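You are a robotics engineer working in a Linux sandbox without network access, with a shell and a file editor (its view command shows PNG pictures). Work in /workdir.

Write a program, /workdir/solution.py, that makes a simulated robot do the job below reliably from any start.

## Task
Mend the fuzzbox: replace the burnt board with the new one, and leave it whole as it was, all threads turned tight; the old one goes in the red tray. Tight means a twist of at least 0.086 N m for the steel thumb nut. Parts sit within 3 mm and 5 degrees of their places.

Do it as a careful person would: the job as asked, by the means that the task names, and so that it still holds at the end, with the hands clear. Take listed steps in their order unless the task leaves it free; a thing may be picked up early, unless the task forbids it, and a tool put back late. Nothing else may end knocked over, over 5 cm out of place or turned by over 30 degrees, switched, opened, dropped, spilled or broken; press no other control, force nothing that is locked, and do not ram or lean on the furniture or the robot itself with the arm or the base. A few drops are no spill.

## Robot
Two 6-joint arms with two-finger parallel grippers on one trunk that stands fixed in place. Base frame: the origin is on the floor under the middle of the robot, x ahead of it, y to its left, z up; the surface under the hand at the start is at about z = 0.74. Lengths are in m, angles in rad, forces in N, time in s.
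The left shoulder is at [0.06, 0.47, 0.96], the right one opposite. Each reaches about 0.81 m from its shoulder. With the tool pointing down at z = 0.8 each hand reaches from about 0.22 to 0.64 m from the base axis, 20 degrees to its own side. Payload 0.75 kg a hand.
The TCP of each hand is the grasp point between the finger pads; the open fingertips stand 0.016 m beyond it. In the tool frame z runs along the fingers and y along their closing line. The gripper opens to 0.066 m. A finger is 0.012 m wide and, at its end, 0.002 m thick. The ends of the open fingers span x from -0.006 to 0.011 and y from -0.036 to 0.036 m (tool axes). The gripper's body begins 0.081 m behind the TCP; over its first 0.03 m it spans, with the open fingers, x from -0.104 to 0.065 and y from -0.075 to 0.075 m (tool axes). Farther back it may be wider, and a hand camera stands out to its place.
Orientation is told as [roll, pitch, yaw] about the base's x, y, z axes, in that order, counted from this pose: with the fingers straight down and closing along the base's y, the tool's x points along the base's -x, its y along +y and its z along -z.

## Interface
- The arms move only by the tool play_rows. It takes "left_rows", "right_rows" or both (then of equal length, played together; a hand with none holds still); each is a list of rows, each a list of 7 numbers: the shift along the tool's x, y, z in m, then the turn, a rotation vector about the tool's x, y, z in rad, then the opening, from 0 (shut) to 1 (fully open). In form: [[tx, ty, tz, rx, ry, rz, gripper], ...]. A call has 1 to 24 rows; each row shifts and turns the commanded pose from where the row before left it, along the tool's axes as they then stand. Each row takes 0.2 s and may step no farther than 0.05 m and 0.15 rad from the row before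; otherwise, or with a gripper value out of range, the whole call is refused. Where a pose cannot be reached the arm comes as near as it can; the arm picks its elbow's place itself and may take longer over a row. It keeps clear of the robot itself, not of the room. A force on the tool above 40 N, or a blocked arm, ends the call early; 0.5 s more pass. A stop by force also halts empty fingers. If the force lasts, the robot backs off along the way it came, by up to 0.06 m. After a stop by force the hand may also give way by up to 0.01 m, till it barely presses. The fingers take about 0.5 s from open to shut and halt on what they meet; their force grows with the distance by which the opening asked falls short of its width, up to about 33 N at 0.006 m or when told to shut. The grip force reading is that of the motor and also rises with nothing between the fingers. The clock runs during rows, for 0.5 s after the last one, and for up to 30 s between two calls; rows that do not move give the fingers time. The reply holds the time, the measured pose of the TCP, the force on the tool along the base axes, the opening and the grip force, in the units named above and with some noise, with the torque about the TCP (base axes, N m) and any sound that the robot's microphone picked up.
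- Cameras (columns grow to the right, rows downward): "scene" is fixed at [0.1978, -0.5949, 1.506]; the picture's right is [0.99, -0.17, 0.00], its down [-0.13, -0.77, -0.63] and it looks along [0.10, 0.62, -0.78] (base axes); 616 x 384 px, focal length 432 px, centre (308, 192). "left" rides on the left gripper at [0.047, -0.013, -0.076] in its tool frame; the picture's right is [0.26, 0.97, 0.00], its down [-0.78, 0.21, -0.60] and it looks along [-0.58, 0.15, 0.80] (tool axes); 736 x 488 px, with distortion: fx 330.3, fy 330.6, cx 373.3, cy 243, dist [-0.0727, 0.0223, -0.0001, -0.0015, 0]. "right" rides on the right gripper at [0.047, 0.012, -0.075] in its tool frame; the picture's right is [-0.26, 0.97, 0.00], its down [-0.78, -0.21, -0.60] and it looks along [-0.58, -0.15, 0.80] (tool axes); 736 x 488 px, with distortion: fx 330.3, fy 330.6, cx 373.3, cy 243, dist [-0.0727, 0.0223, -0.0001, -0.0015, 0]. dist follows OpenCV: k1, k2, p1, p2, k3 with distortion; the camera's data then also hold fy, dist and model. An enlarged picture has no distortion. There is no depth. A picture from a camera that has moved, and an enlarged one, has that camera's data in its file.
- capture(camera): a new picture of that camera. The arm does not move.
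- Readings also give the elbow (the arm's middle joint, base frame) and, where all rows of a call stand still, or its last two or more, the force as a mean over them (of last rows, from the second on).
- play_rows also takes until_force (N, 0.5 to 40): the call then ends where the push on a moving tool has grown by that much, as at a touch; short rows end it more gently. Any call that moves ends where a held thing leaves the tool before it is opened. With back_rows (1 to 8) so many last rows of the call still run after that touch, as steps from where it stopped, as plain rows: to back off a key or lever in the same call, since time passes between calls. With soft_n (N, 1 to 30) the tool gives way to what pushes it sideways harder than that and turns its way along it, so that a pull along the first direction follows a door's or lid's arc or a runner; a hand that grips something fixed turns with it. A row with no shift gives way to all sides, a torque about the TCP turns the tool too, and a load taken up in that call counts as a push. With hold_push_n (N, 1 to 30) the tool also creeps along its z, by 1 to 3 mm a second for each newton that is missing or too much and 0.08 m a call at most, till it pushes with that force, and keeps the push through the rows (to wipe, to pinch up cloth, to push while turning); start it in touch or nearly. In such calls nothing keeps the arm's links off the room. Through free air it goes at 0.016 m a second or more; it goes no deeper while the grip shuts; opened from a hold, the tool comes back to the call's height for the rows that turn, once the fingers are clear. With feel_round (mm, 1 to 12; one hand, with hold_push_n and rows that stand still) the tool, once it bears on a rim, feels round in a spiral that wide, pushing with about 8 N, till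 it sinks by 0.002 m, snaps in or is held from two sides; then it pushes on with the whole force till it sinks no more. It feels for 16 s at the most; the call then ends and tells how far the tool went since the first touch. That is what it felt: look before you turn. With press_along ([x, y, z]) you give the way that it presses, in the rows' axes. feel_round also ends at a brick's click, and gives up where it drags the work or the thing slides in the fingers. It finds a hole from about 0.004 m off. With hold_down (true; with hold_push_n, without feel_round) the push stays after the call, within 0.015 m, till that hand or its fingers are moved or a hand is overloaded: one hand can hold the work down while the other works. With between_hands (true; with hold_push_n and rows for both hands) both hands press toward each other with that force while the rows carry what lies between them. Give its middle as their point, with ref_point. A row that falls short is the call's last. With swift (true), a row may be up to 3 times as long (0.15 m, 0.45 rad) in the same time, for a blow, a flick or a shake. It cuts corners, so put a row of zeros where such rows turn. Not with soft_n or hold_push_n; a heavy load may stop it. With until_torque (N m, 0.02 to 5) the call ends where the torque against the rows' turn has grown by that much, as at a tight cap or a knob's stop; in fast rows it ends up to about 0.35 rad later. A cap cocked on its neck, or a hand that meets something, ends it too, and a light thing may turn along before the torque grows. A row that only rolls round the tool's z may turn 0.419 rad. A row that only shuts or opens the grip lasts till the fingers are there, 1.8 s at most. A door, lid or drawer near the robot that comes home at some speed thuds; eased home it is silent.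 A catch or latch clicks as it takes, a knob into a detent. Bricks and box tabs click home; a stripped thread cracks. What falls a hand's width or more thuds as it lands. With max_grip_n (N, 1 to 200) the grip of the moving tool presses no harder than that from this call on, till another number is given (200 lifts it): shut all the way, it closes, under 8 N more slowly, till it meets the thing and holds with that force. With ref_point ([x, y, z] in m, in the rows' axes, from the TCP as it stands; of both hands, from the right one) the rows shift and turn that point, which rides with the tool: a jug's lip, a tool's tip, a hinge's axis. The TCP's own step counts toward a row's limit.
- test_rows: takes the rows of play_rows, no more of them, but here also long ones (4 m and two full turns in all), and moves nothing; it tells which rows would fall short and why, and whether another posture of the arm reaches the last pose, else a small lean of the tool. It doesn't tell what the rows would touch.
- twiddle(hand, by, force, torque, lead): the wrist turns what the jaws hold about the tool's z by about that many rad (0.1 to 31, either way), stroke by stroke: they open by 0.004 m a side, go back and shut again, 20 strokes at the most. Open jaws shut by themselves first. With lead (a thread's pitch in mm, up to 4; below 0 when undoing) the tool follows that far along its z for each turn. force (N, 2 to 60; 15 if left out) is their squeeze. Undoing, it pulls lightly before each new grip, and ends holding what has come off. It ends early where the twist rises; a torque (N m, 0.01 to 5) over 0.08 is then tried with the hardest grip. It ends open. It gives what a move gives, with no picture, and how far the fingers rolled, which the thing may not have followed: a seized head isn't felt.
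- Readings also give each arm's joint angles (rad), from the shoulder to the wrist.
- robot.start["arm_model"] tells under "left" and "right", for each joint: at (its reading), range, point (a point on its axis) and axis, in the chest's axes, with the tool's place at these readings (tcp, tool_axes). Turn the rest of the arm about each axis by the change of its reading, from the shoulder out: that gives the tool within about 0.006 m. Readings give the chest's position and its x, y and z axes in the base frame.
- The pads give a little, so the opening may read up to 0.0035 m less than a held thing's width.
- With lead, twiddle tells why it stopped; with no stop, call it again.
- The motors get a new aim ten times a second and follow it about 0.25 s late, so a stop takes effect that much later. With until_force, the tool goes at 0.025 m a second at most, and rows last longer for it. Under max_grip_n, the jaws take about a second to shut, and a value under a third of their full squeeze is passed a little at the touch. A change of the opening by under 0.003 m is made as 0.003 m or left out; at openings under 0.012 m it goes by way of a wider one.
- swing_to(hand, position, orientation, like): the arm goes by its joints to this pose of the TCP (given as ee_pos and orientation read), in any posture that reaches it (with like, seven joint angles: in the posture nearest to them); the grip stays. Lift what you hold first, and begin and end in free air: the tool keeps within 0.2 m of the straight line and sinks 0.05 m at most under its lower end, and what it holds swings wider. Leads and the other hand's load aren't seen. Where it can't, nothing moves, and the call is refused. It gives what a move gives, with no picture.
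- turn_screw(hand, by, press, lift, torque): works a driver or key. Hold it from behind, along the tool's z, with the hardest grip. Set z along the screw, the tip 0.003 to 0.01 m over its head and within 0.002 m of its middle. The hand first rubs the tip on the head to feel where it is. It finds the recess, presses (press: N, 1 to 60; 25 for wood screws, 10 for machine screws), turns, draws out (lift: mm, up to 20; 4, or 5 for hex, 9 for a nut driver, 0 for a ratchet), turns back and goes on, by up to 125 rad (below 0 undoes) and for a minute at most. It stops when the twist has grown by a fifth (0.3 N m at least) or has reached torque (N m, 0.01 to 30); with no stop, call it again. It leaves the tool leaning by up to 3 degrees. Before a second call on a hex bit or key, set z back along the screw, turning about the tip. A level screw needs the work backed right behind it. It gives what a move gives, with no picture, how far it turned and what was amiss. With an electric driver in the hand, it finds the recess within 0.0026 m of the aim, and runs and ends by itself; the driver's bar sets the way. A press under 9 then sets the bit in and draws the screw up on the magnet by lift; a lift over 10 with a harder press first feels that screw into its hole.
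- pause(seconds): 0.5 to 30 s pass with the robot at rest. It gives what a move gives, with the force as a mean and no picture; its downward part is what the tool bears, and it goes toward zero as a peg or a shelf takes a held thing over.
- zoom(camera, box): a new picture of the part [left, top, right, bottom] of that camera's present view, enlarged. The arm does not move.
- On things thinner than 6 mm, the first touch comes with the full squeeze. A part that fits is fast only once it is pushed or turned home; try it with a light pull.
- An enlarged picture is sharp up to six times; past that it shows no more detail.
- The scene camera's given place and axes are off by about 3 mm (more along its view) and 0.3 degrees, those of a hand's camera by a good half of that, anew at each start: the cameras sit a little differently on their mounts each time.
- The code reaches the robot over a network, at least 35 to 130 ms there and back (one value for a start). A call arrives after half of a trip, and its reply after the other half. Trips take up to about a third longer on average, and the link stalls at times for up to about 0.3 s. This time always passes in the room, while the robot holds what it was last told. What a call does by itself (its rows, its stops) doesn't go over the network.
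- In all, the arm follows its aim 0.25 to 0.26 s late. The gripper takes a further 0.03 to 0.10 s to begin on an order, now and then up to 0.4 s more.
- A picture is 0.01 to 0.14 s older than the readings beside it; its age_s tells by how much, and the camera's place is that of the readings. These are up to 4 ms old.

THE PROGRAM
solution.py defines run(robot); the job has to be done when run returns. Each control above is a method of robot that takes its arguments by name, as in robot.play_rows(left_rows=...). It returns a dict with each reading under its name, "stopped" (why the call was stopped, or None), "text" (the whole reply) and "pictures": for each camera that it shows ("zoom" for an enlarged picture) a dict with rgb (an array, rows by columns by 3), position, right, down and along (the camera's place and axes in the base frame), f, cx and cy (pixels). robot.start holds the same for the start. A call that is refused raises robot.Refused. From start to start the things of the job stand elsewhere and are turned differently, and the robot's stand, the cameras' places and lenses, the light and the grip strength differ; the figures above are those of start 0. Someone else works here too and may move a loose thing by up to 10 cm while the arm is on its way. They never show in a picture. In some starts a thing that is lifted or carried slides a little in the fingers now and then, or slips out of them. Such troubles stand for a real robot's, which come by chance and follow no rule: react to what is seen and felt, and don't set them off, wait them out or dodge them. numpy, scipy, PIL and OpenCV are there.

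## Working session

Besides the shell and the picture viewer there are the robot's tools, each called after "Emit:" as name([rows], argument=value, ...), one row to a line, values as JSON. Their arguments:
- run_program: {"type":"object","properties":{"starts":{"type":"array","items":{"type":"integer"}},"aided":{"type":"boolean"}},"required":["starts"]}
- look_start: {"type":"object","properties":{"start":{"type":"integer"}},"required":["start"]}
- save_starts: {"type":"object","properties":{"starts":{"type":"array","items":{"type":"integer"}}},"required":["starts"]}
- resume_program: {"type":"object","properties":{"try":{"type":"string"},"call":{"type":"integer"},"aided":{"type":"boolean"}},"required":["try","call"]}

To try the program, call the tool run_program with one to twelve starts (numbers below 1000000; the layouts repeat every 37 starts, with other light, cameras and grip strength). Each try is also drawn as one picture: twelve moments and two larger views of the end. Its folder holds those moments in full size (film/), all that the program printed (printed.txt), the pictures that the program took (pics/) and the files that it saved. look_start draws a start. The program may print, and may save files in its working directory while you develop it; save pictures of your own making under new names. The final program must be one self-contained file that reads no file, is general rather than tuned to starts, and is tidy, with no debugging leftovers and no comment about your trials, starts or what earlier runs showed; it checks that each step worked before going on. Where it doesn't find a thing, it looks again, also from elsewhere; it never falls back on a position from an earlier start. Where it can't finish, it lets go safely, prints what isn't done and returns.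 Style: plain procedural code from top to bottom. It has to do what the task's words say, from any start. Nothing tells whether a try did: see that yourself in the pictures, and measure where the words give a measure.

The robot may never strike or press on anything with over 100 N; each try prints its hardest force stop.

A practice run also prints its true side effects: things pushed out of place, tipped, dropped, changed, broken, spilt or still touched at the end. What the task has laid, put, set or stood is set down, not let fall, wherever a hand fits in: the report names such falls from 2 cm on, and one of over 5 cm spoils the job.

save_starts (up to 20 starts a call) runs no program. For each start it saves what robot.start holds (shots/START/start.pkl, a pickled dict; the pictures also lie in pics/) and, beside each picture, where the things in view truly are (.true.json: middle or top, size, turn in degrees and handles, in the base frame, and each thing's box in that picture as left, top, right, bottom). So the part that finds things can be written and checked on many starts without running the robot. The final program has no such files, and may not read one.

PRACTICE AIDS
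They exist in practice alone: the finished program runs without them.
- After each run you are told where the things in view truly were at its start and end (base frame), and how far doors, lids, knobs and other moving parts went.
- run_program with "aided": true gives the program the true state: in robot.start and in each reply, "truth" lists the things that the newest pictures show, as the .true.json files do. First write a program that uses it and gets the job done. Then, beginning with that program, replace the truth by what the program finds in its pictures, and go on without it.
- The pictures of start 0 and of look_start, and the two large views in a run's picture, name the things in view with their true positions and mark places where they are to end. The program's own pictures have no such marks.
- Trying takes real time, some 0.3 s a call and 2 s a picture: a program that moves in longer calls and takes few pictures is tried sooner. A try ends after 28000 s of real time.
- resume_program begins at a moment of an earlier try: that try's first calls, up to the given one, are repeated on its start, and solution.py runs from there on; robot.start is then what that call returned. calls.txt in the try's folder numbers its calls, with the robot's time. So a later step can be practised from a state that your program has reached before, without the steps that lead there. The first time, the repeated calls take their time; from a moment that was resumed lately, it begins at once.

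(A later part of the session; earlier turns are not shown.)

```bash
cd /workdir/dev; cat parts/30_arm.py parts/40_vis.py
```

```text
# ---------------------------------------------------------------- arms

def new_arm(robot, name):
    """Everything known of one arm. fix holds what calibration finds: offsets of
    the six joints, a shift of the base, and a shift and turn of the camera."""
    model, chest = robot.start["arm_model"][name], np.array(robot.start["chest position"])
    axes = np.array(model["axis"])[JOINTS]
    arm = SimpleNamespace(
        robot=robot, name=name, side=1 if name == "left" else -1, zero=np.array(model["at"])[JOINTS],
        points=np.array(model["point"])[JOINTS] + chest, axes=axes / norm(axes, axis=1)[:, None],
        tool=frame(model["tcp"] + chest, Rotation.from_matrix(np.transpose(model["tool_axes"])).as_matrix()),
        fix=np.zeros(15), lead=np.zeros(6), sag=np.array([0, -0.014, -0.008, 0, 0, 0]), opening=SPAN,
        held=None, pressing=False, snapped=False, at_rest=False)
    arm.mount = inv(read_pose(arm, robot.start)) @ camera_pose(robot.start["pictures"][name])
    take_readings(arm, robot.start)
    arm.command = chain(arm, arm.angles + arm.sag)[0]
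    return arm


def read_pose(arm, reply):
    axes = Rotation.from_euler("xyz", reply[arm.name + "_orientation"]).as_matrix() @ DOWN
    return frame(reply[arm.name + "_ee_pos"], axes)


def camera_pose(picture):
    axes = np.transpose([picture[key] for key in ("right", "down", "along")])
    return frame(picture["position"], Rotation.from_matrix(axes).as_matrix())


def chain(arm, angles):
    """The tool's pose as the robot reckons it at these joint angles, and its Jacobian."""
    pose, points, axes = np.eye(4), [], []
    for point, axis, angle in zip(arm.points, arm.axes, angles - arm.zero):
        points.append(carry(pose, point))
        axes.append(pose[:3, :3] @ axis)
        spin = turn(axis * angle)
        pose = pose @ frame(point - spin @ point, spin)
    pose = pose @ arm.tool
    return pose, np.hstack([np.cross(axes, pose[:3, 3] - points), axes]).T


def true_pose(arm, angles, fix):
    return frame(fix[6:9]) @ chain(arm, angles + fix[:6])[0]


def true_camera(arm, angles, fix):
    return true_pose(arm, angles, fix) @ nudge(arm.mount, fix[9:])


def angles_at(arm, reading, rough):
    """Joint angles near the rough ones that agree with a pose as it was read."""
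    pose, rates = chain(arm, rough)
    weight = np.array([20, 20, 20, 2, 2, 2])
    rates = rates * weight[:, None]
    return rough + np.linalg.solve(rates.T @ rates + np.eye(6), rates.T @ (difference(reading, pose) * weight))


def angles_for(arm, goal, angles):
    """Joint angles that truly put the tool at goal, or as near as the elbow allows."""
    for _ in range(25):
        pose, rates = chain(arm, angles + arm.fix[:6])
        weight = np.array([1, 1, 1, 0.05, 0.05, 0.05])
        miss, rates = difference(goal, frame(arm.fix[6:9]) @ pose) * weight, rates * weight[:, None]
        step = np.linalg.lstsq(rates, miss, rcond=None)[0]
        if angles[2] + step[2] < 0.42:
            bend, column = 0.42 - angles[2], rates[:, 2].copy()
            rates[:, 2] = 0
            step = np.linalg.lstsq(rates, miss - bend * column, rcond=None)[0]
            step[2] = bend
        angles = angles + step * 0.3 / max(0.3, np.abs(step).max())
        if np.abs(step).max() < 1e-4:
            break
    return angles


def take_readings(arm, reply):
    arm.angles = angles_at(arm, read_pose(arm, reply), np.array(reply[arm.name + "_joint angles"])[JOINTS])
    arm.pose = true_pose(arm, arm.angles, arm.fix)
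    arm.width = reply[arm.name + "_gripper_width"]
    arm.snapped |= "snap" in reply["text"]


def play(arm, commands, **options):
    """Send these commanded poses, with more between them where a row would be too long."""
    rows = []
    for command in commands:
        start, way = arm.command, difference(command, arm.command)
        only_rolls = norm(way[:3]) + norm(np.cross(way[3:], start[:3, 2])) < 1e-7
        count = int(max(norm(way[:3]) / 0.048, norm(way[3:]) / (0.41 if only_rolls else 0.145))) + 1
        for share in np.arange(1, count + 1) / count:
            step = inv(arm.command) @ nudge(start, way * share)
            rows.append(np.r_[step[:3, 3], turn_vector(step), arm.opening / SPAN].round(7).tolist())
            arm.command = nudge(start, way * share)
    arm.at_rest = False
    for first in range(0, len(rows), 24):
        reply = arm.robot.play_rows(**{arm.name + "_rows": rows[first:first + 24]}, **options)
        take_readings(arm, reply)
        if reply["stopped"]:
            for either in (arm, arm.other):
                take_readings(either, reply)
                either.command, either.at_rest = chain(either, either.angles)[0], False
            require("torque grew" in reply["text"], f"the {arm.name} hand was stopped: {reply['stopped']}")
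            break
        if "out of reach" in reply["text"]:
            arm.command = chain(arm, arm.angles + arm.sag + arm.lead)[0]
            break
    return reply


def move(arm, *goals, stride=0.03, free=True, **options):
    """Go through the goals in straight lines. Each joint's command runs ahead by its
    friction; in free air, what is missed at the end corrects the following moves."""
    pose, angles, commands = arm.pose, arm.angles, []
    for goal in goals:
        spin = (facing(arm, goal) - facing(arm, pose)) * np.r_[0, 0, 0, Z]
        way = difference(nudge(goal, -spin), pose)
        count = int(max(norm(way[:3]) / stride, norm((way + spin)[3:]) / 0.12)) + 1
        shares = list(np.arange(1, count + 1) / count)
        if goal is goals[-1] and norm(way[:3]) > 0.008 * count:
            shares[-1:] = [1 - 0.4 / count, 1 - 0.12 / count, 1]
        for share in shares:
            following = angles_for(arm, nudge(nudge(pose, way * share), spin * share), angles)
            arm.lead = np.clip(arm.lead + 2.5 * (following - angles), -STICTION, STICTION)
            angles = following
            commands.append(chain(arm, angles + arm.lead + arm.sag)[0])
        pose = goal
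    reply = play(arm, commands, **options)
    if free and np.abs(angles - arm.angles).max() < 0.04:
        arm.sag = arm.sag + 0.5 * (angles - arm.angles)
    return reply


def swing(arm, goal):
    """Go to the goal joint by joint, which also leads through a straight wrist and sets the command anew."""
    bearing = heading(arm, carry(goal, -WRIST * Z))
    twist = facing(arm, goal) - bearing
    seeds = [np.array([-arm.side * bearing, 0.3, 1.8, 0, bend, arm.side * twist]) for bend in (1.0, -0.8)]
    angles = min((angles_for(arm, goal, seed) for seed in seeds), key=lambda found: abs(found[3]))
    command = chain(arm, angles + arm.sag)[0]
    reply = arm.robot.swing_to(hand=arm.name, position=command[:3, 3].tolist(), like=np.insert(angles, 2, 0).tolist(),
                               orientation=Rotation.from_matrix(command[:3, :3] @ DOWN).as_euler("xyz").tolist())
    take_readings(arm, reply)
    arm.command = chain(arm, arm.angles)[0] if reply["stopped"] else command
    arm.lead, arm.at_rest = np.zeros(6), False
    require(not reply["stopped"], f"the {arm.name} hand was stopped: {reply['stopped']}")


def grip(arm, opening, **options):
    arm.opening = min(opening, SPAN)
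    return play(arm, [arm.command], **options)


def roll(arm, angle, pace=0.4, **options):
    """Turn the wrist alone, clockwise as seen from above."""
    angles = np.linspace(0, angle, int(abs(angle) / pace) + 2)[1:]
    return play(arm, [arm.command @ frame(axes=turn(between * Z)) for between in angles], **options)


def bear(arm, angles, force, **options):
    """Push with this force on what holds the hand at these joint angles."""
    arm.lead = np.zeros(6)
    command = chain(arm, angles + arm.sag + chain(arm, angles)[1][:3].T @ force / STIFFNESS)[0]
    way = difference(command, arm.command)
    count = int(norm(way[:3]) / 0.006) + 1
    return play(arm, [nudge(arm.command, way * k / count) for k in range(1, count + 1)], **options)


def heading(arm, place):
    """The yaw that points from the shoulder to this place."""
    away = place[:2] - arm.points[1][:2]
    return np.arctan2(away[1], away[0])


def facing(arm, pose):
    """The hand's yaw, counted so that the wrist's roll stays within its range."""
    bearing = heading(arm, carry(pose, -WRIST * Z))
    return bearing + wrap(np.arctan2(-pose[0, 1], pose[1, 1]) - bearing)


def stretch(arm, pose):
    return norm(carry(pose, -WRIST * Z) - arm.points[1] - arm.fix[6:9])


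def best_arm(job, *poses):
    """The arm that gets to all of these poses most easily."""
    return min(job.arms, key=lambda arm: max(norm(pose[:2, 3] - arm.points[1][:2]) for pose in poses))


def hand_pose(place, yaw, lean=0.0):
    """Fingers down, the camera looking along yaw, the fingertips leant that way."""
    return frame(place, turn(yaw * Z) @ turn(-lean * Y) @ DOWN)


def travel(arm, goal):
    """Go to the goal over the top of everything on the table."""
    ends = [raised(pose, max(0.0, TRAVEL - pose[2, 3])) for pose in (arm.pose, goal)]
    if norm(difference(goal, arm.pose) * [1, 1, 0, 0.1, 0.1, 0.1]) < 0.015:
        ends = []
    move(arm, *ends, goal)


def descend(arm, goal):
    travel(arm, raised(goal, 0.03))
    for height in (0.016, 0.006, 0):
        move(arm, raised(goal, height), stride=0.004)


def rest(arm):
    """Take the hand out of the other one's way."""
    if arm.pressing:
        bear(arm, arm.angles, 0 * Z)
        move(arm, raised(arm.pose, 0.01), raised(arm.pose @ frame(-0.05 * Z), 0.015),
             raised(arm.pose @ frame(-0.08 * Z), 0.055), stride=0.015, free=False)
        arm.pressing = False
    elif arm.pose[2, 3] < TRAVEL:
        move(arm, raised(arm.pose, TRAVEL + 0.02 - arm.pose[2, 3]))
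    if not arm.at_rest:
        swing(arm, hand_pose([0.3, 0.38 * arm.side, 0.97], -0.4 * arm.side))
        arm.at_rest = True


def stand_back(job):
    for arm in sorted(job.arms, key=lambda either: either.pressing):
        rest(arm)


# ---------------------------------------------------------------- pictures

def make_view(picture, pose):
    lens = np.array([[picture["f"], 0, picture["cx"]], [0, picture.get("fy", picture["f"]), picture["cy"]], [0, 0, 1]])
    rgb = np.asarray(picture["rgb"], np.float32)
    if "dist" in picture:
        rgb = cv2.undistort(rgb, lens, np.asarray(picture["dist"], float))
    return {"rgb": cv2.GaussianBlur(rgb, (0, 0), 0.8), "lens": lens, "pose": pose,
            "free": np.ones(rgb.shape[:2], np.uint8)}


def blank_out(view, points):
    ring = cv2.convexHull(np.clip(project(view, points), -3e4, 3e4).round().astype(np.int32))
    cv2.fillConvexPoly(view["free"], ring, 0)


def look(arm):
    """A picture from the hand's camera once the arm has settled, with the fingers marked as in the way."""
    take_readings(arm, arm.robot.pause(seconds=0.5))
    picture = arm.robot.capture(camera=arm.name)["pictures"][arm.name]
    arm.angles = angles_at(arm, camera_pose(picture) @ inv(arm.mount), arm.angles)
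    arm.pose = true_pose(arm, arm.angles, arm.fix)
    view = make_view(picture, true_camera(arm, arm.angles, arm.fix))
    for solid in FINGER:
        for side in (1, -1):
            blank_out(view, carry(arm.pose, (solid + arm.width / 2 * Y) * [1, side, 1]))
    return view


def project(view, points):
    rays = carry(inv(view["pose"]), points) @ view["lens"].T
    return rays[..., :2] / np.maximum(rays[..., 2:], 0.005)


def sample(image, pixels):
    grid = np.clip(pixels, -9, 9999).astype(np.float32).reshape(len(pixels), -1, 2)
    return cv2.remap(image, grid, None, cv2.INTER_LINEAR).reshape(pixels.shape[:-1] + image.shape[2:])


def contrast(inner, outer, cues):
    step = np.log((inner + 12) / (outer + 12))
    plain = 2 * np.abs(step.mean(-1)) + 3 * norm(step - step.mean(-1, keepdims=True), axis=-1)
    return np.where(cues.any(-1), (step * cues).sum(-1), plain)


def outline(view, shape, pose):
    """Points of the shape that lie on its visible outlines, with outward normals in the picture and cues."""
    free, found = view["free"].copy(), []
    for solid, cue, *traits in shape:
        pixels = project(view, carry(pose, solid))
        ring = cv2.convexHull(pixels.astype(np.float32), returnPoints=False)[:, 0]
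        if cue:
            after = np.roll(ring, -1)
            sides = pixels[after] - pixels[ring]
            lengths = norm(sides, axis=1) + 1e-9
            spans = np.minimum(lengths, 500)
            ends = np.cumsum(spans)
            count = max(12, int(ends[-1] / 5), min(32, int(ends[-1] / 3)))
            marks = (np.arange(count) + 0.5) * ends[-1] / count
            side = np.searchsorted(ends, marks)
            share = ((ends[side] - marks) / spans[side])[:, None]
            spots = solid[ring[side]] * share + solid[after[side]] * (1 - share)
            outward = sides[side, ::-1] * [1, -1] / lengths[side, None]
            near = project(view, carry(pose, spots))[:, None] + outward[:, None] * [[-3], [0], [3]]
            seen = sample(free, near).all(1)
            if "top" in traits:
                seen &= spots[:, 2] > solid[:, 2].max() - 0.002
            found.append((spots[seen], outward[seen], np.tile(CUES[cue], (seen.sum(), 1))))
        corners = np.clip(pixels[ring], -3e4, 3e4).round().astype(np.int32)
        if "hollow" in traits:
            free &= cv2.polylines(cv2.fillConvexPoly(np.zeros_like(free), corners, 1), [corners], True, 1, 9)
        else:
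            cv2.fillConvexPoly(free, corners, 0)
    return [np.vstack(column) for column in zip(*found)]


def find_edges(view, pixels, normals, cues, reach):
    """How far along each normal the likeliest edge lies, and how much to trust it."""
    steps = np.arange(-reach - 2, reach + 2.1, 0.5)
    spots = pixels[:, None] + normals[:, None] * steps[:, None]
    along = normals[:, None, ::-1] * [1.5, -1.5]
    colours = sum(sample(view["rgb"], spots + k * along) for k in (-1, 0, 1)) / 3
    free = sample(view["free"], spots + along * 2) & sample(view["free"], spots - along * 2)
    strength = contrast(colours[:, :-8], colours[:, 8:], cues[:, None]) * free[:, :-8] * free[:, 8:]
    slope = norm(colours[:, 6:-2] - colours[:, 2:-6], axis=-1)
    peak = (slope[:, 1:-1] >= slope[:, :-2]) & (slope[:, 1:-1] > slope[:, 2:])
    offsets = steps[5:-5]
    merit = peak * np.tanh(strength[:, 1:-1] / 0.6) * np.exp(-0.7 * (offsets / reach) ** 2)
    best, rows = merit.argmax(1), np.arange(len(pixels))
    before, at, after = (slope[rows, best + k] for k in range(3))
    shift = offsets[best] + np.clip(0.25 * (after - before) / np.maximum(2 * at - before - after, 1e-6), -0.25, 0.25)
    return shift, np.clip((merit[rows, best] - 0.12) / 0.3, 0, 1)


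def fit(view, shape, guess, slack, reaches=(12, 8, 5, 3, 3)):
    """Move the shape onto the picture's edges, held near the guess by slack (its likely
    error in shift and turn). Gives the pose and the share of the outline that lies on edges."""
    pose, stiffness = guess, np.diag(1 / np.square(slack))
    for reach in reaches:
        points, normals, cues = outline(view, shape, pose)
        if len(points) < 10:
            return pose, 0.0
        pixels = project(view, carry(pose, points))
        shift, trust = find_edges(view, pixels, normals, cues, reach)
        edges = pixels + normals * shift[:, None]
        for scale in (0.5, 0.3, 0.2):
            placed = carry(pose, points)
            pixels = project(view, placed)
            miss = ((edges - pixels) * normals).sum(1)
            pull = np.stack([((project(view, placed + 1e-5 * axis) - pixels) * normals).sum(1) / 1e-5
                             for axis in (X, Y, Z)], 1)
            rates = np.hstack([pull, np.cross(placed - pose[:3, 3], pull)])
            weight = trust / (1 + (miss / (reach * scale)) ** 2) ** 2 / (reach / 3) ** 2
            pose = nudge(pose, np.linalg.solve(rates.T @ (rates * weight[:, None]) + stiffness,
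                                               rates.T @ (weight * miss) - stiffness @ difference(pose, guess)))
    return pose, np.sum(trust * (np.abs(miss) < 1.2)) / (len(miss) + 5)


def sweep(view, shape, guess, span, step, yaws, count):
    """The level shifts and turns of the guess whose outlines show the most contrast."""
    ticks = np.arange(-span, span + step / 2, step)
    shifts = np.stack(np.meshgrid(ticks, ticks, [0.0], indexing="ij"), -1).reshape(-1, 3)
    margin = max(2.0, 0.8 * step * view["lens"][0, 0] / norm(guess[:3, 3] - view["pose"][:3, 3]))
    whole = dict(view, free=np.ones((1500, 1500), np.uint8), lens=view["lens"].copy())
    whole["lens"][:2, 2] += 750 - project(view, guess[:3, 3])
    hits = []
    for yaw in yaws:
        pose = nudge(guess, np.r_[0, 0, 0, yaw * Z])
        points, normals, cues = outline(whole, shape, pose)
        keep = slice(None, None, 1 + len(points) // 100)
        pixels = project(view, carry(pose, points[keep])[:, None] + shifts)
        inner, outer = pixels - margin * normals[keep, None], pixels + margin * normals[keep, None]
        free = sample(view["free"], inner) & sample(view["free"], outer)
        gain = np.tanh(contrast(sample(view["rgb"], inner), sample(view["rgb"], outer), cues[keep, None]) / 0.5)
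        score = ((gain * free).sum(0) / (0.7 * free.sum(0) + 0.3 * len(free))).astype(np.float32)
        tops = np.flatnonzero(score == cv2.dilate(score.reshape(len(ticks), -1), np.ones((5, 5))).ravel())
        hits += [(score[k], frame(shifts[k]) @ pose) for k in tops[np.argsort(-score[tops])[:count]]]
    return [pose for _, pose in sorted(hits, key=lambda hit: -hit[0])[:count]]
```

```bash
cd /workdir/dev; cat parts/50_find.py parts/60_hand.py
```

```text
# ---------------------------------------------------------------- finding things

def viewpoint(arm, place, distance, yaw, lean=0.0):
    """A pose that shows the place just beyond the fingertips, swung round it into reach."""
    pose = hand_pose(place, yaw, lean)
    sight = (TIP - 0.004) * Z - arm.mount[:3, 3]
    pose[:3, 3] -= pose[:3, :3] @ sight / norm(sight) * distance
    while stretch(arm, pose) > REACH + 0.015:
        axes = turn(heading(arm, pose[:3, 3]) * Z)
        pose = nudge(pose, np.r_[axes @ X * -0.002, axes @ Y * -0.02])
    return pose


def look_from(arm, pose):
    if not arm.held:
        arm.opening = SPAN
    travel(arm, pose)
    return look(arm)


def locate(view, shape, guesses, slack):
    return max((fit(view, shape, guess, slack) for guess in guesses), key=lambda found: found[1], default=(None, 0.0))


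def glimpse(view, thing):
    """Whether the picture shows the thing about where it was; if so, its pose is renewed."""
    slack = [0.003, 0.003, 0.0007, 0.004, 0.004, 0.001] if thing.round else [0.003, 0.003, 0.002, 0.004, 0.004, 0.05]
    pose, support = locate(view, thing.shape, [thing.pose], slack)
    if support < 0.75:
        yaws = [0.0] if thing.round else [-0.14, -0.07, 0, 0.07, 0.14]
        farther = locate(view, thing.shape, sweep(view, thing.shape, thing.pose, 0.018, 0.002, yaws, 3), slack)
        if farther[1] > support + 0.08:
            pose, support = farther
    if support > 0.5:
        thing.pose = level(pose[:3, 3], yaw_of(pose))
    return support > 0.5


def scan(job, view, thing, span):
    """Whether the picture shows the thing anywhere within span of where it was; if so, its pose is renewed."""
    yaws = [0.0] if thing.round else np.arange(36) * np.pi / 18
    step = np.clip(thing.size[0] / 18, 0.0025, 0.006)
    others = [pose_of(job, other) for other in job.things if other is not thing and not (thing is job.box and other.fitted)]
    guesses = [guess for guess in sweep(view, thing.shape, thing.pose, span, step, yaws, 14)
               if all(other is None or norm((guess - other)[:2, 3]) > 0.01 + thing.size[1] / 4 for other in others)]
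    slack = [0.01, 0.01, 0.002, 0.01, 0.01, 0.001] if thing.round else [0.015] * 3 + [0.08] * 3
    pose, support = locate(view, thing.shape, guesses, slack)
    if support > 0.5:
        thing.pose = level([*pose[:2, 3], thing.pose[2, 3]], yaw_of(pose))
    return support > 0.5


def search(job, arm, thing, span=0.15):
    """Look for the thing from high up and from several sides; gives True each time that it seems to show."""
    place = thing.pose[:3, 3].copy()
    rest(arm.other)
    for aside, lean, shift in [(0, -0.3, (0, 0)), (0.9, -0.1, (0, 0)), (-0.7, -0.3, (0, 0)),
                               (0.5, -0.3, (-0.08, -0.08)), (0.5, -0.3, (-0.08, 0.08)), (0, 0, (0.05, 0))]:
        view = look_from(arm, viewpoint(arm, place + [*shift, 0], 0.22, heading(arm, place) + aside * arm.side, lean))
        thing.pose = level(place + [*shift, 0], yaw_of(thing.pose))
        if scan(job, view, thing, span):
            yield True
    thing.pose[:3, 3] = place


def inspect(arm, thing):
    """Whether a close look, from one side or another, shows the thing where it was."""
    for aside, lean in [(0, -0.25), (0.9, 0.05)]:
        place = thing.pose[:3, 3]
        distance = max(0.075, DECK + 0.055 - place[2])
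        view = look_from(arm, viewpoint(arm, place, distance, heading(arm, place) + aside * arm.side, lean))
        if glimpse(view, thing):
            return True
    return False


def find(job, arm, thing):
    rest(arm.other)
    require(inspect(arm, thing) or any(inspect(arm, thing) for _ in search(job, arm, thing)),
            thing.name + " was not found")


def bare_table(arm, cells):
    """Which cells of the table on the arm's side show plain wood."""
    bare = np.zeros(cells.shape[:2], np.uint8)
    for place, yaw in [((0.34, 0.44), 0.1), ((0.3, 0.12), -0.2), ((0.4, 0.3), -1.4)]:
        view = look_from(arm, hand_pose([place[0], place[1] * arm.side, 1.0], yaw * arm.side, -0.35))
        shades = np.log(cv2.GaussianBlur(view["rgb"], (0, 0), 1.5) + 12)
        smooth = cv2.morphologyEx(shades, cv2.MORPH_GRADIENT, np.ones((7, 7))).max(-1) < 0.16
        hues = -np.diff(shades, axis=-1)
        seen = sample(view["free"], project(view, cells))
        seen_hues = sample(hues, project(view, cells))[seen > 0]
        wood = np.median(seen_hues[seen_hues[:, 1] >= np.median(seen_hues[:, 1])], axis=0)
        wooden = (np.abs(hues - wood) < [0.2, 0.6 * wood[1]]).all(-1) | (view["rgb"].min(-1) > 205)
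        bare |= seen & sample((smooth & wooden).astype(np.uint8), project(view, cells))
    return bare


def choose_spot(job, arm, part):
    """Whether there is a free place for the part on the arm's side of the table; if so, it is kept for it."""
    rest(arm.other)
    cells = np.stack(np.meshgrid(np.arange(0.1, 0.7, 0.004), np.arange(-0.72, 0.72, 0.004), TABLE, indexing="ij"), -1)
    cells = cells[:, :, 0]
    bare = bare_table(arm, cells)
    for other in job.things:
        for pose in (None if other.fitted else other.pose, other.spot):
            if other is not part and pose is not None:
                bare[(np.abs(carry(inv(pose), cells)[..., :2]) < np.array(other.size) / 2 + 0.006).all(-1)] = 0
    room = cv2.distanceTransform(np.pad(bare, 1), cv2.DIST_L2, 5)[1:-1, 1:-1] * 0.004

    # Wood counts as table if it is near the things that stand there and no edge lies between.
    box = job.box.pose[:3, 3]
    standing = np.array([thing.pose[:2, 3] for thing in (job.box, job.tray, job.spare)])
    beyond = np.maximum(standing.min(0) - cells[..., :2], cells[..., :2] - standing.max(0)).max(-1)
    patches = cv2.connectedComponents((room > 0.009).astype(np.uint8))[1]
    away = norm(cells[..., :2] - arm.points[1][:2], axis=-1)
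    allowed = ((beyond < 0.2) & np.isin(patches, patches[beyond < 0.05]) & (away > 0.24) & (away < REACH - 0.04)
               & (cells[..., 0] > NEAREST + norm(part.pinch[:2])) & (norm(cells - box, axis=-1) > 0.14 + part.size[1] / 2))
    detour = norm(cells - [box[0] - 0.06, box[1] + 0.2 * arm.side, TABLE], axis=-1)

    best, part.spot = -np.inf, None
    plan = np.stack(np.meshgrid(*[np.linspace(-0.5, 0.5, 11) * max(side, 0.04) for side in part.size], 0), -1)
    for yaw in -np.pi / 2 + arm.side * np.array([0] if part.round else [0, 0.5, 1, 1.57, -0.5]):
        offsets = (carry(level(0 * Z, yaw), plan.reshape(-1, 3))[:, :2] / 0.004).round().astype(int)
        margin = np.min([np.roll(room, -offset, (0, 1)) for offset in offsets], axis=0)
        merit = np.where(allowed & (margin > 0.009), np.minimum(margin, 0.035) - 0.08 * detour, -np.inf)
        if merit.max() > best + 0.001:
            best, part.spot = merit.max(), level([*cells.reshape(-1, 3)[merit.argmax(), :2], part.level_z], yaw)
    note('spot', part.name, best, None if part.spot is None else part.spot[:3, 3], picture=(bare, allowed, part))
    return part.spot is not None


# ---------------------------------------------------------------- calibration

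def solve_fix(arm, sightings, box, box_slack):
    """The arm's errors, and the box's place, that best explain how its camera saw the box."""
    spread = np.r_[0.012, 0.008, 0.008, 0.06, 0.06, 0.1, 0.008, 0.004, 0.003, [0.0013] * 3, [0.002] * 3,
                   box_slack * np.array([1, 1, 5])]

    def placed(values):
        return level(box[:3, 3] + [*values[15:17], 0], yaw_of(box) + values[17])

    def misses(scaled):
        values = scaled * spread
        rows = [difference(true_camera(arm, angles, values[:15]) @ seen, placed(values)) for angles, seen in sightings]
        rows = (np.array(rows) / [4e-4, 4e-4, 5e-4, 3e-3, 3e-3, 2e-3]).ravel()
        return np.r_[rows / (1 + (rows / 4) ** 2) ** 0.25, scaled]

    result = least_squares(misses, np.r_[arm.fix, 0, 0, 0] / spread, max_nfev=20)
    arm.fix = (result.x * spread)[:15]
    arm.pose = true_pose(arm, arm.angles, arm.fix)
    return placed(result.x * spread), np.abs(result.fun[:-len(spread)]).max()


def calibrate(arm, box, box_slack):
    """Look at the box from several sides to learn where the hand truly is. Tells whether the looks agree."""
    sightings, miss = [], np.inf
    rest(arm.other)
    for aside, lean, distance in [(0, -0.2, 0.14), (-1.3, 0, 0.1), (-0.5, 0.35, 0.12), (0.1, -0.3, 0.08),
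                                  (1.9, -0.2, 0.085), (1.0, 0, 0.08), (0, 0, 0.075)]:
        place = box.pose[:3, 3]
        move(arm, viewpoint(arm, place, distance, heading(arm, place) + aside * arm.side, lean))
        view = look(arm)
        guesses = sweep(view, box.shape, box.pose, 0.036 if len(sightings) < 2 else 0.012, 0.003, (-0.1, 0, 0.1), 2)
        pose, support = locate(view, box.shape, guesses, [0.015] * 3 + [0.08] * 3)
        if support > 0.55:
            sightings.append((arm.angles, inv(view["pose"]) @ pose))
            box.pose, miss = solve_fix(arm, sightings, box.pose, box_slack)
    note('calib', arm.name, len(sightings), round(miss, 2), (arm.fix * 1e3).round(1), box.pose[:3, 3].round(4))
    return len(sightings) >= 6 and support > 0.55 and miss < 6


def calibrate_both(job):
    """Calibrate the nearer arm on the box, and then the other one on the place that the first has found."""
    first = best_arm(job, job.box.pose)
    return calibrate(first, job.box, 0.03) and calibrate(first.other, job.box, 0.0003)


# ---------------------------------------------------------------- handling

def pinch_pose(arm, place, yaw, least=0.0):
    """The pose whose pads pinch the place, leant no more than the reach needs, and that lean."""
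    for lean in np.arange(least, 0.7, 0.02):
        pose = hand_pose(place, yaw, lean * np.sign(np.cos(yaw - heading(arm, place)))) @ frame(-PINCH)
        if stretch(arm, pose) < REACH:
            break
    return pose, lean


def grip_pose(arm, part, *poses):
    """How the arm grips the part at the first pose so that it also gets to the others:
    a round part from anywhere, any other across its width."""
    lean = 0.0
    for pose in reversed(poses):
        place = carry(pose, part.pinch)
        yaw = heading(arm, place) if part.round else yaw_of(pose) + (0 if arm.side > 0 else np.pi)
        hand, lean = pinch_pose(arm, place, yaw, lean)
    return hand


def pressing_pose(arm, box, part):
    """How the arm's shut fingers, lying low, bear on the box while the other hand works on the part."""
    across, along, height = part.seat[:3, 3]
    if height < 0:
        tip, way = (0.033, -0.052, -0.005), (-0.56, 0.83)  # on the front rim of the open case
    elif along > 0 and across * arm.side > 0:
        tip, way = (0.005, 0.008, 0), (-0.56, 0.83)  # in the middle, for the far knob
    else:
        tip, way = (0.056, 0.017, 0), (-0.87, 0.5)  # at its own end of the cover
    place = carry(box, np.multiply(tip, [-arm.side, 1, 1]))
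    inward = -arm.side * wrap(yaw_of(box) + np.arctan2(way[1], -arm.side * way[0]))
    inward = max(inward, (0.41 - place[0]) / 0.075)  # keeps the wrist off the robot's stand
    return hand_pose(place, -arm.side * inward, 1.1) @ frame([-0.008, 0, -TIP])


def hold_box(job, arm, part):
    """Press the box down on the table until the arm is sent to rest."""
    goal = pressing_pose(arm, job.box.pose, part)
    stand_back(job)
    swing(arm, raised(goal, 0.08))
    arm.opening, arm.pressing = 0.0, True
    for height in (0.035, 0.014, 0.005):
        move(arm, raised(goal, height), stride=0.008)
    move(arm, raised(goal, -0.003), stride=0.002, free=False)
    require(abs(arm.pose[2, 3] - goal[2, 3]) < 0.005, "the holding hand met something on its way down")
    bear(arm, arm.angles, -27 * Z)
    require(abs(arm.pose[2, 3] - goal[2, 3]) < 0.007, "the holding hand slid off the box")


def reach_for(job, arm, part, hand):
    """Bring the open fingers round the part, after a last look from just above it."""
    before, view = pose_of(job, part), look_from(arm, raised(hand, 0.04))
    require(glimpse(view, job.box if part.fitted else part), part.name + " is no longer where it was")
    arm.opening = part.width + 0.015
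    descend(arm, pose_of(job, part) @ inv(before) @ hand)


def grasp(job, arm, part, hand):
    reach_for(job, arm, part, hand)
    grip(arm, 0)
    require(abs(arm.width - part.width) < 0.003, "the fingers missed " + part.name)
    part.in_hand = inv(arm.pose) @ pose_of(job, part)
    part.in_hand[1, 3] -= carry(part.in_hand, part.pinch)[1]
    arm.held, arm.snapped = part, False


def check_hold(arm):
    """See how the held part lies in the fingers now. Gives the picture, with the part marked as in the way."""
    part, view = arm.held, look(arm)
    require(arm.width > 0.004, part.name + " slipped out of the fingers")
    from_hand = dict(view, pose=inv(arm.pose) @ view["pose"])
    slack = [0.002, 0.0005, 0.001, 0.005, 0.02, 0.001 if part.round else 0.03]
    pose, support = fit(from_hand, part.shape, part.in_hand, slack)
    if support > 0.25:
        part.in_hand = pose
    for solid, *_ in part.shape:
        blank_out(view, carry(arm.pose @ part.in_hand, solid * [1.1, 1.1, 1]))
    return view


def hand_for(arm, pose):
    """The hand's pose that brings the held part to this pose; a round part may end turned about its axis."""
    hand = pose @ inv(arm.held.in_hand)
    if arm.held.round:
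        hand = level(pose[:3, 3], heading(arm, pose[:3, 3]) - facing(arm, hand)) @ frame(-pose[:3, 3]) @ hand
    return hand


def let_go(arm):
    bear(arm, arm.angles, 0 * Z)
    grip(arm, arm.width + 0.014)
    arm.held = None


def withdraw(arm):
    let_go(arm)
    move(arm, raised(arm.pose, 0.035), stride=0.007, free=False)


def set_down(arm, pose):
    part = arm.held
    travel(arm, raised(hand_for(arm, pose), 0.035))
    check_hold(arm)
    hand = hand_for(arm, pose)
    for height in (0.018, 0.005):
        move(arm, raised(hand, height), stride=0.005)
    move(arm, raised(hand, -0.005), stride=0.002, free=False)
    reached = arm.pose @ part.in_hand
    note('down', part.name, (difference(reached, pose) * 1e3).round(1))
    require(reached[2, 3] < pose[2, 3] + 0.007, "something is in the way of " + part.name)
    part.pose, part.spot = level([*reached[:2, 3], pose[2, 3]], yaw_of(reached)), None
    withdraw(arm)


def pick_up(job, arm, part, goal):
    find(job, arm, part)
    grasp(job, arm, part, grip_pose(arm, part, part.pose, goal))
    move(arm, raised(arm.pose, 0.02), stride=0.005, free=False)


def height_over_seat(job, arm):
    return (arm.pose @ arm.held.in_hand)[2, 3] - (job.box.pose @ arm.held.seat)[2, 3]


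def lift_off(job, arm, start):
    """Draw the held part straight up until it is clear of its pins."""
    part = arm.held
    move(arm, raised(start, part.depth + 0.012), stride=0.002, free=False)
    require(arm.pose[2, 3] > start[2, 3] + part.depth + 0.002, part.name + " does not come off")
    part.pose = pose_of(job, part)
    set_fitted(job, part, False)


def sight_seat(job, arm):
    """Carry the held part over the box and see where exactly its seat is."""
    part = arm.held
    hand = raised(hand_for(arm, job.box.pose @ part.seat), 0.05 - part.seat[2, 3])
    travel(arm, hand @ frame(-0.022 * X) if part.pin else hand)
    view = check_hold(arm)
    if part is job.cover or not glimpse(view, job.box):
        watch_box(job, arm)
    if not part.pin:
        return job.box.pose @ part.seat
    pose, support = fit(view, part.pin, job.box.pose, [0.0015, 0.0015, 1e-4, 1e-4, 1e-4, 1e-4], (6, 4, 3, 3))
    require(support > 0.25, "the pin for " + part.name + " is not where it was")
    return pose @ part.seat


def lower_in(job, arm):
    """Lower the held part onto its seat, trying round about until it sinks in."""
    part = arm.held
    for count in range(9):
        offset = 0.0005 * np.sqrt(count) * turn(2.4 * count * Z) @ X
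        hand = hand_for(arm, frame(offset) @ sight_seat(job, arm))
        travel(arm, raised(hand, part.depth + 0.02))
        for height in (0.012, 0.007, 0.003):
            move(arm, raised(hand, part.depth + height), stride=0.002)
        note('aim', part.name, (difference(arm.pose, hand) * 1e3).round(1), (offset * 1e3).round(1))
        move(arm, raised(hand, -0.002), stride=0.0012, free=False)
        note('   over seat', round(height_over_seat(job, arm) * 1e3, 1), (difference(arm.pose, hand) * 1e3).round(1))
        if height_over_seat(job, arm) > 0.002:
            bear(arm, arm.angles, -11 * Z)
            note('   pushed', round(height_over_seat(job, arm) * 1e3, 1), (difference(arm.pose, hand) * 1e3).round(1))
        if arm.width > 0.004 and height_over_seat(job, arm) < 0.0045:
            return
        move(arm, raised(arm.pose, 0.015), stride=0.003, free=False)
    raise RuntimeError(part.name + " does not go onto its seat")


def watch_box(job, arm):
    """Have the other hand look at the box while this one's load hides it."""
    before, place, other = job.box.pose, job.box.pose[:3, 3], arm.other
    view = look_from(other, viewpoint(other, place, 0.22, heading(other, place), 0.45))
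    blank_out(view, carry(arm.pose @ arm.held.in_hand, arm.held.shape[-1][0] * [1.05, 1.05, 1]))
    require(glimpse(view, job.box), "the fuzzbox is no longer where it was")
    if norm((job.box.pose - before)[:2, 3]) < 0.003:
        job.box.pose = before
```

```bash
cd /workdir/dev; cat parts/70_job.py; cat hdr.py main.py go.sh lg.sh ed.py
```

```text
# ---------------------------------------------------------------- steps

def get_bearings(job, box):
    """Find the box, calibrate the arms on it, and find the new board and the red tray."""
    box.pose = level([0.39, 0.03, DECK])
    require(any(calibrate_both(job) for arm in job.arms for _ in search(job, arm, box, 0.2)),
            "the fuzzbox was not seen clearly")
    box.home = box.pose
    for arm, thing, height in zip(job.arms, (job.spare, job.tray), (TABLE + 0.004, TABLE)):
        thing.pose = level([box.pose[0, 3], box.pose[1, 3] + 0.28 * arm.side, height])
        require(any(inspect(arm, thing) for _ in search(job, arm, thing, 0.18)), thing.name + " was not found")


def shift_box(job, goal):
    """Take the closed box by its footswitch, just clear of the table, to the goal. Tells whether it had to be moved."""
    box, arm = job.box, best_arm(job, job.box.pose, goal)
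    for count in range(4):
        find(job, arm, box)
        if norm(difference(goal, box.pose) * [1, 1, 0, 0, 0, 0.1]) < 0.01:
            return count > 0
        grasp(job, arm, job.cover, grip_pose(arm, job.cover, box.pose, goal))
        hand = hand_for(arm, goal)
        move(arm, raised(arm.pose, 0.018), raised(hand, 0.018), hand, stride=0.006, free=False)
        reached = arm.pose @ job.cover.in_hand
        box.pose = level([*reached[:2, 3], DECK], yaw_of(reached))
        withdraw(arm)
    raise RuntimeError("the fuzzbox does not follow the hand")


def draw_up_box(job, box):
    """Set the box where both hands get at it, clear of the trays, and keep a place free for the cover."""
    x, y = np.clip(box.pose[:2, 3], [0.382, -0.045], [0.405, 0.045])
    y = np.clip(y, job.tray.pose[1, 3] + 0.2, job.spare.pose[1, 3] - 0.2)
    if shift_box(job, level([x, y, DECK], np.clip(yaw_of(box.pose), -1.9, -1.7))):
        require(calibrate_both(job), "the fuzzbox was not seen clearly")
    require(any(choose_spot(job, arm, job.cover) for arm in job.arms), "there is no room on the table for the cover")


def put_back_box(job, box):
    shift_box(job, box.home)


def begin_removal(job, arm, part):
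    require(choose_spot(job, arm, part), "there is no room on the table for " + part.name)
    find(job, arm, job.box)


def unplug(job, arm, part, hand):
    """Pull a push-fit part off, harder and harder, while the other hand holds the box down."""
    hold_box(job, arm.other, part)
    grasp(job, arm, part, hand)
    start, angles = arm.pose, arm.angles
    for force in range(6, 36, 2):
        reply = bear(arm, angles, force * Z)
        if "pop" in reply["text"] or arm.pose[2, 3] > start[2, 3] + 0.004:
            break
    note('pulled', part.name, force, "pop" in reply["text"])
    lift_off(job, arm, start)
    rest(arm.other)


def push_home(job, arm):
    """Push the held part down, harder and harder, until it snaps in."""
    angles = arm.angles
    for force in range(13, 41, 3):
        if not arm.snapped:
            bear(arm, angles, -force * Z)
            note('   push', force, round(height_over_seat(job, arm) * 1e3, 1))
    require(arm.snapped, arm.held.name + " does not snap in")


def take_off_knob(job, knob):
    arm = best_arm(job, pose_of(job, knob))
    begin_removal(job, arm, knob)
    place = carry(pose_of(job, knob), knob.pinch)
    held_from = facing(arm.other, pressing_pose(arm.other, job.box.pose, knob))
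    apart = np.clip(wrap(held_from - heading(arm, place)) * arm.side, 1.3, 2.1)
    unplug(job, arm, knob, pinch_pose(arm, place, held_from - apart * arm.side)[0])
    set_down(arm, knob.spot)


def nut_pose(job, nut, yaw):
    return hand_pose(pose_of(job, nut)[:3, 3] + (0.0035 + TIP) * Z, yaw)


def reach_for_nut(job, arm, nut):
    reach_for(job, arm, nut, nut_pose(job, nut, heading(arm, pose_of(job, nut)[:3, 3])))


def wind_back(job, arm, nut, angle):
    """Open, turn the wrist to this angle from its middle, see where the nut is now and take it again."""
    grip(arm, 0.042)
    roll(arm, arm.side * arm.angles[5] + angle)
    require(glimpse(look(arm), job.box), "the fuzzbox is no longer where it was")
    goal = nut_pose(job, nut, facing(arm, arm.pose))
    for _ in range(4):
        if norm(difference(goal, arm.pose)[:3] / [1, 1, 1.6]) > 0.0011:
            move(arm, goal, stride=0.002)
    note('   wind', (difference(arm.pose, goal) * 1e3).round(1), round(nut.rise * 1e3, 1))
    grip(arm, 0)
    require(abs(arm.width - nut.width) < 0.003, "the fingers missed " + nut.name)
    bear(arm, arm.angles, -7 * Z)


def screw(job, arm, nut, angle, pace=0.4, **options):
    """Turn the nut clockwise, keeping count of its height. Tells whether the twist ended the turn."""
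    before = arm.angles[5]
    stopped = roll(arm, angle, pace, **options)["stopped"]
    nut.rise += arm.side * (arm.angles[5] - before) * LEAD
    nut.seat[2, 3] = np.clip(nut.rise, 0, THREAD)
    set_fitted(job, nut, True)
    if stopped: note('stop', options, nut.rise / LEAD, arm.angles[5] - before)
    return stopped


def comes_off(job, arm, nut):
    """Lift the nut a little and see whether the box stays behind."""
    wind_back(job, arm, nut, STROKE / 2)
    screw(job, arm, nut, -STROKE / 2)
    start = arm.pose
    nut.in_hand, arm.held = inv(start) @ level([*start[:2, 3], pose_of(job, nut)[2, 3]]), nut
    move(arm, raised(start, 0.012), stride=0.002, free=False)
    box, _ = fit(check_hold(arm), CLOSED, job.box.pose, [0.005] * 3 + [0.05] * 3)
    gap = (arm.pose @ nut.in_hand - box @ nut.seat)[2, 3]
    note('free?', gap * 1e3, (arm.pose[2, 3] - start[2, 3]) * 1e3)
    if gap < 0.005:
        move(arm, start, stride=0.002, free=False)
        let_go(arm)
    return gap >= 0.005


def take_off_nut(job, nut):
    arm = best_arm(job, pose_of(job, nut))
    begin_removal(job, arm, nut)
    reach_for_nut(job, arm, nut)
    for _ in range(14):
        if nut.rise > THREAD and comes_off(job, arm, nut):
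            lift_off(job, arm, arm.pose)
            return set_down(arm, nut.spot)
        wind_back(job, arm, nut, STROKE / 2)
        screw(job, arm, nut, -STROKE)
    raise RuntimeError(nut.name + " does not come off")


def take_off_cover(job, cover):
    arm = next((arm for arm in job.arms if choose_spot(job, arm, cover)), None)
    require(arm, "there is no room on the table for the cover")
    find(job, arm, job.box)
    grasp(job, arm, cover, grip_pose(arm, cover, job.box.pose, cover.spot))
    lift_off(job, arm, arm.pose)
    set_down(arm, cover.spot)


def take_out_board(job, board):
    arm = best_arm(job, pose_of(job, board), job.tray.pose)
    find(job, arm, job.box)
    unplug(job, arm, board, grip_pose(arm, board, pose_of(job, board)))
    move(arm, raised(arm.pose, 0.045), stride=0.007)


def tray_place(job, arm):
    """Where the burnt board goes in the red tray: turned as suits the arm."""
    place = job.tray.pose[:3, 3]
    return level(place + 0.004 * Z, heading(arm, place) + (0 if arm.side > 0 else np.pi))


def put_in_tray(job, board):
    arm = next((arm for arm in job.arms if arm.held), best_arm(job, board.pose, job.tray.pose))
    if not arm.held:
        pick_up(job, arm, board, tray_place(job, arm))
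    travel(arm, raised(hand_for(arm, tray_place(job, arm)), 0.1))
    if not glimpse(check_hold(arm), job.tray):
        find(job, arm, job.tray)
    set_down(arm, tray_place(job, arm))
    inspect(arm, board)


def fetch(job, part):
    """Pick the part up and lower it onto its seat. Gives the arm that holds it there."""
    seat = job.box.pose @ part.seat
    arm = best_arm(job, part.pose, seat)
    pick_up(job, arm, part, seat)
    lower_in(job, arm)
    return arm


def plug_in(job, part):
    arm = fetch(job, part)
    push_home(job, arm)
    set_fitted(job, part, True)
    withdraw(arm)


def put_on(job, part):
    arm = fetch(job, part)
    part.rise = part.seat[2, 3]
    set_fitted(job, part, True)
    withdraw(arm)


def tighten(job, nut):
    """Run the nut down until the twist rises, then try it with twice the twist that counts as tight."""
    arm = best_arm(job, pose_of(job, nut))
    find(job, arm, job.box)
    reach_for_nut(job, arm, nut)
    for _ in range(14):
        wind_back(job, arm, nut, -STROKE / 2)
        if screw(job, arm, nut, STROKE, 0.4 if nut.rise > 0.002 else 0.08, until_torque=0.08):
            withdraw(arm)
            swing(arm, raised(arm.pose, 0.02))
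            reach_for_nut(job, arm, nut)
            wind_back(job, arm, nut, 0)
            if screw(job, arm, nut, 0.7, 0.03, until_torque=2 * TIGHT):
                withdraw(arm)
                stand_back(job)
                return require(nut.rise < 0.0015, nut.name + " jams before it is down")
    raise RuntimeError(nut.name + " does not get tight")


# ---------------------------------------------------------------- the job

def recover(job):
    """After something went wrong, empty both hands safely and bring them to rest."""
    for arm in job.arms:
        part = arm.held
        if part:
            grip(arm, 0)
            set_fitted(job, part, arm.snapped or (part.fitted and height_over_seat(job, arm) < part.depth))
            reached = arm.pose @ part.in_hand
            part.pose, part.spot = level([*reached[:2, 3], part.level_z], yaw_of(reached)), None
        if part and not part.fitted and arm.width > 0.004:
            move(arm, raised(arm.pose, 0.03), stride=0.004, free=False)
            require(choose_spot(job, arm, part), "there is no room on the table for " + part.name)
            set_down(arm, part.spot)
        elif arm.opening == 0 and not arm.pressing and not arm.at_rest:
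            withdraw(arm)
    stand_back(job)


def attempt(job, action, *things):
    """Whether the action went through; if not, says why."""
    try:
        action(job, *things)
    except (RuntimeError, job.robot.Refused) as trouble:
        print("Trouble:", trouble)
        note('TROUBLE', action.__name__, trouble)
        return False
    return True


def carry_out(job, step, thing):
    fitted = thing.fitted
    for _ in range(4):
        if attempt(job, step, thing):
            return True
        if not any(attempt(job, recover) for _ in range(3)):
            return False
        if thing.fitted != fitted:
            return True
    return False


def steps_of(job):
    return [(get_bearings, job.box), (draw_up_box, job.box),
            *[(take_off_knob, knob) for knob in job.knobs], *[(take_off_nut, nut) for nut in job.nuts],
            (take_off_cover, job.cover), (take_out_board, job.burnt), (put_in_tray, job.burnt),
            (plug_in, job.spare), (put_on, job.cover),
            *[(step, nut) for nut in job.nuts for step in (put_on, tighten)],
            *[(plug_in, knob) for knob in job.knobs], (put_back_box, job.box)]
import sys; sys.path.insert(0,'/workdir/dev')
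import harness,pickle,numpy as np
M=harness.load()
def begin(robot,ck=None):
    n,state=pickle.load(open('/workdir/runs/'+ck,'rb')) if ck else (0,None)
    robot=harness.Proxy(robot,M,n);globals().update({k:v for k,v in M.__dict__.items() if k!='run' and k[:2]!='__'})
    if ck:
        for a in state[0] if isinstance(state,tuple) else state.arms: a.robot=robot
    return robot,state
def run(robot):
    import traceback
    robot,job=begin(robot,CK)
    try:
        if not CK: job=new_job(robot);job.k=0
        job.robot=robot
        for k,(f,p) in enumerate(steps_of(job)):
            if k<job.k or k>=END: continue
            note('=====',k,f.__name__,p.name)
            if not carry_out(job,f,p): note('GAVE UP');break
            job.k=k+1;robot.save('%02d'%job.k,job)
        stand_back(job)
    except Exception: note(traceback.format_exc())
#!/bin/bash
# go.sh [checkpoint] [end]
cd /workdir; cat dev/hdr.py > solution.py; echo "CK=${1:+'$1'}${1:-None}" | sed "s/'\(.*\)'.*/'\1'/" >> solution.py; echo "END=${2:-99}" >> solution.py; cat dev/main.py >> solution.py
#!/bin/bash
# lg.sh run [all]
cd /workdir/runs; d=$(ls -d ${1}* | tail -1)
if [ -n "$2" ]; then cut -c1-${3:-190} $d/log.txt; else grep -v '^[0-9]' $d/log.txt | cut -c1-200; fi
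import re
def sub(p,*pairs):
    p='/workdir/dev/parts/'+p+'.py';s=open(p).read()
    for a,b in zip(pairs[::2],pairs[1::2]):
        assert a in s,(p,a);s=s.replace(a,b)
    open(p,'w').write(s)
def fn(name,new):
    import glob
    for p in glob.glob('/workdir/dev/parts/*.py'):
        s=open(p).read();a=s.find('\ndef %s('%name)+1
        if a:
            m=re.search(r'\n\n\n|\Z',s[a:]);open(p,'w').write(s[:a]+new.strip()+s[a+m.start():] if new.strip() else s[:a]+s[a+m.end():]);return
    raise KeyError(name)
```

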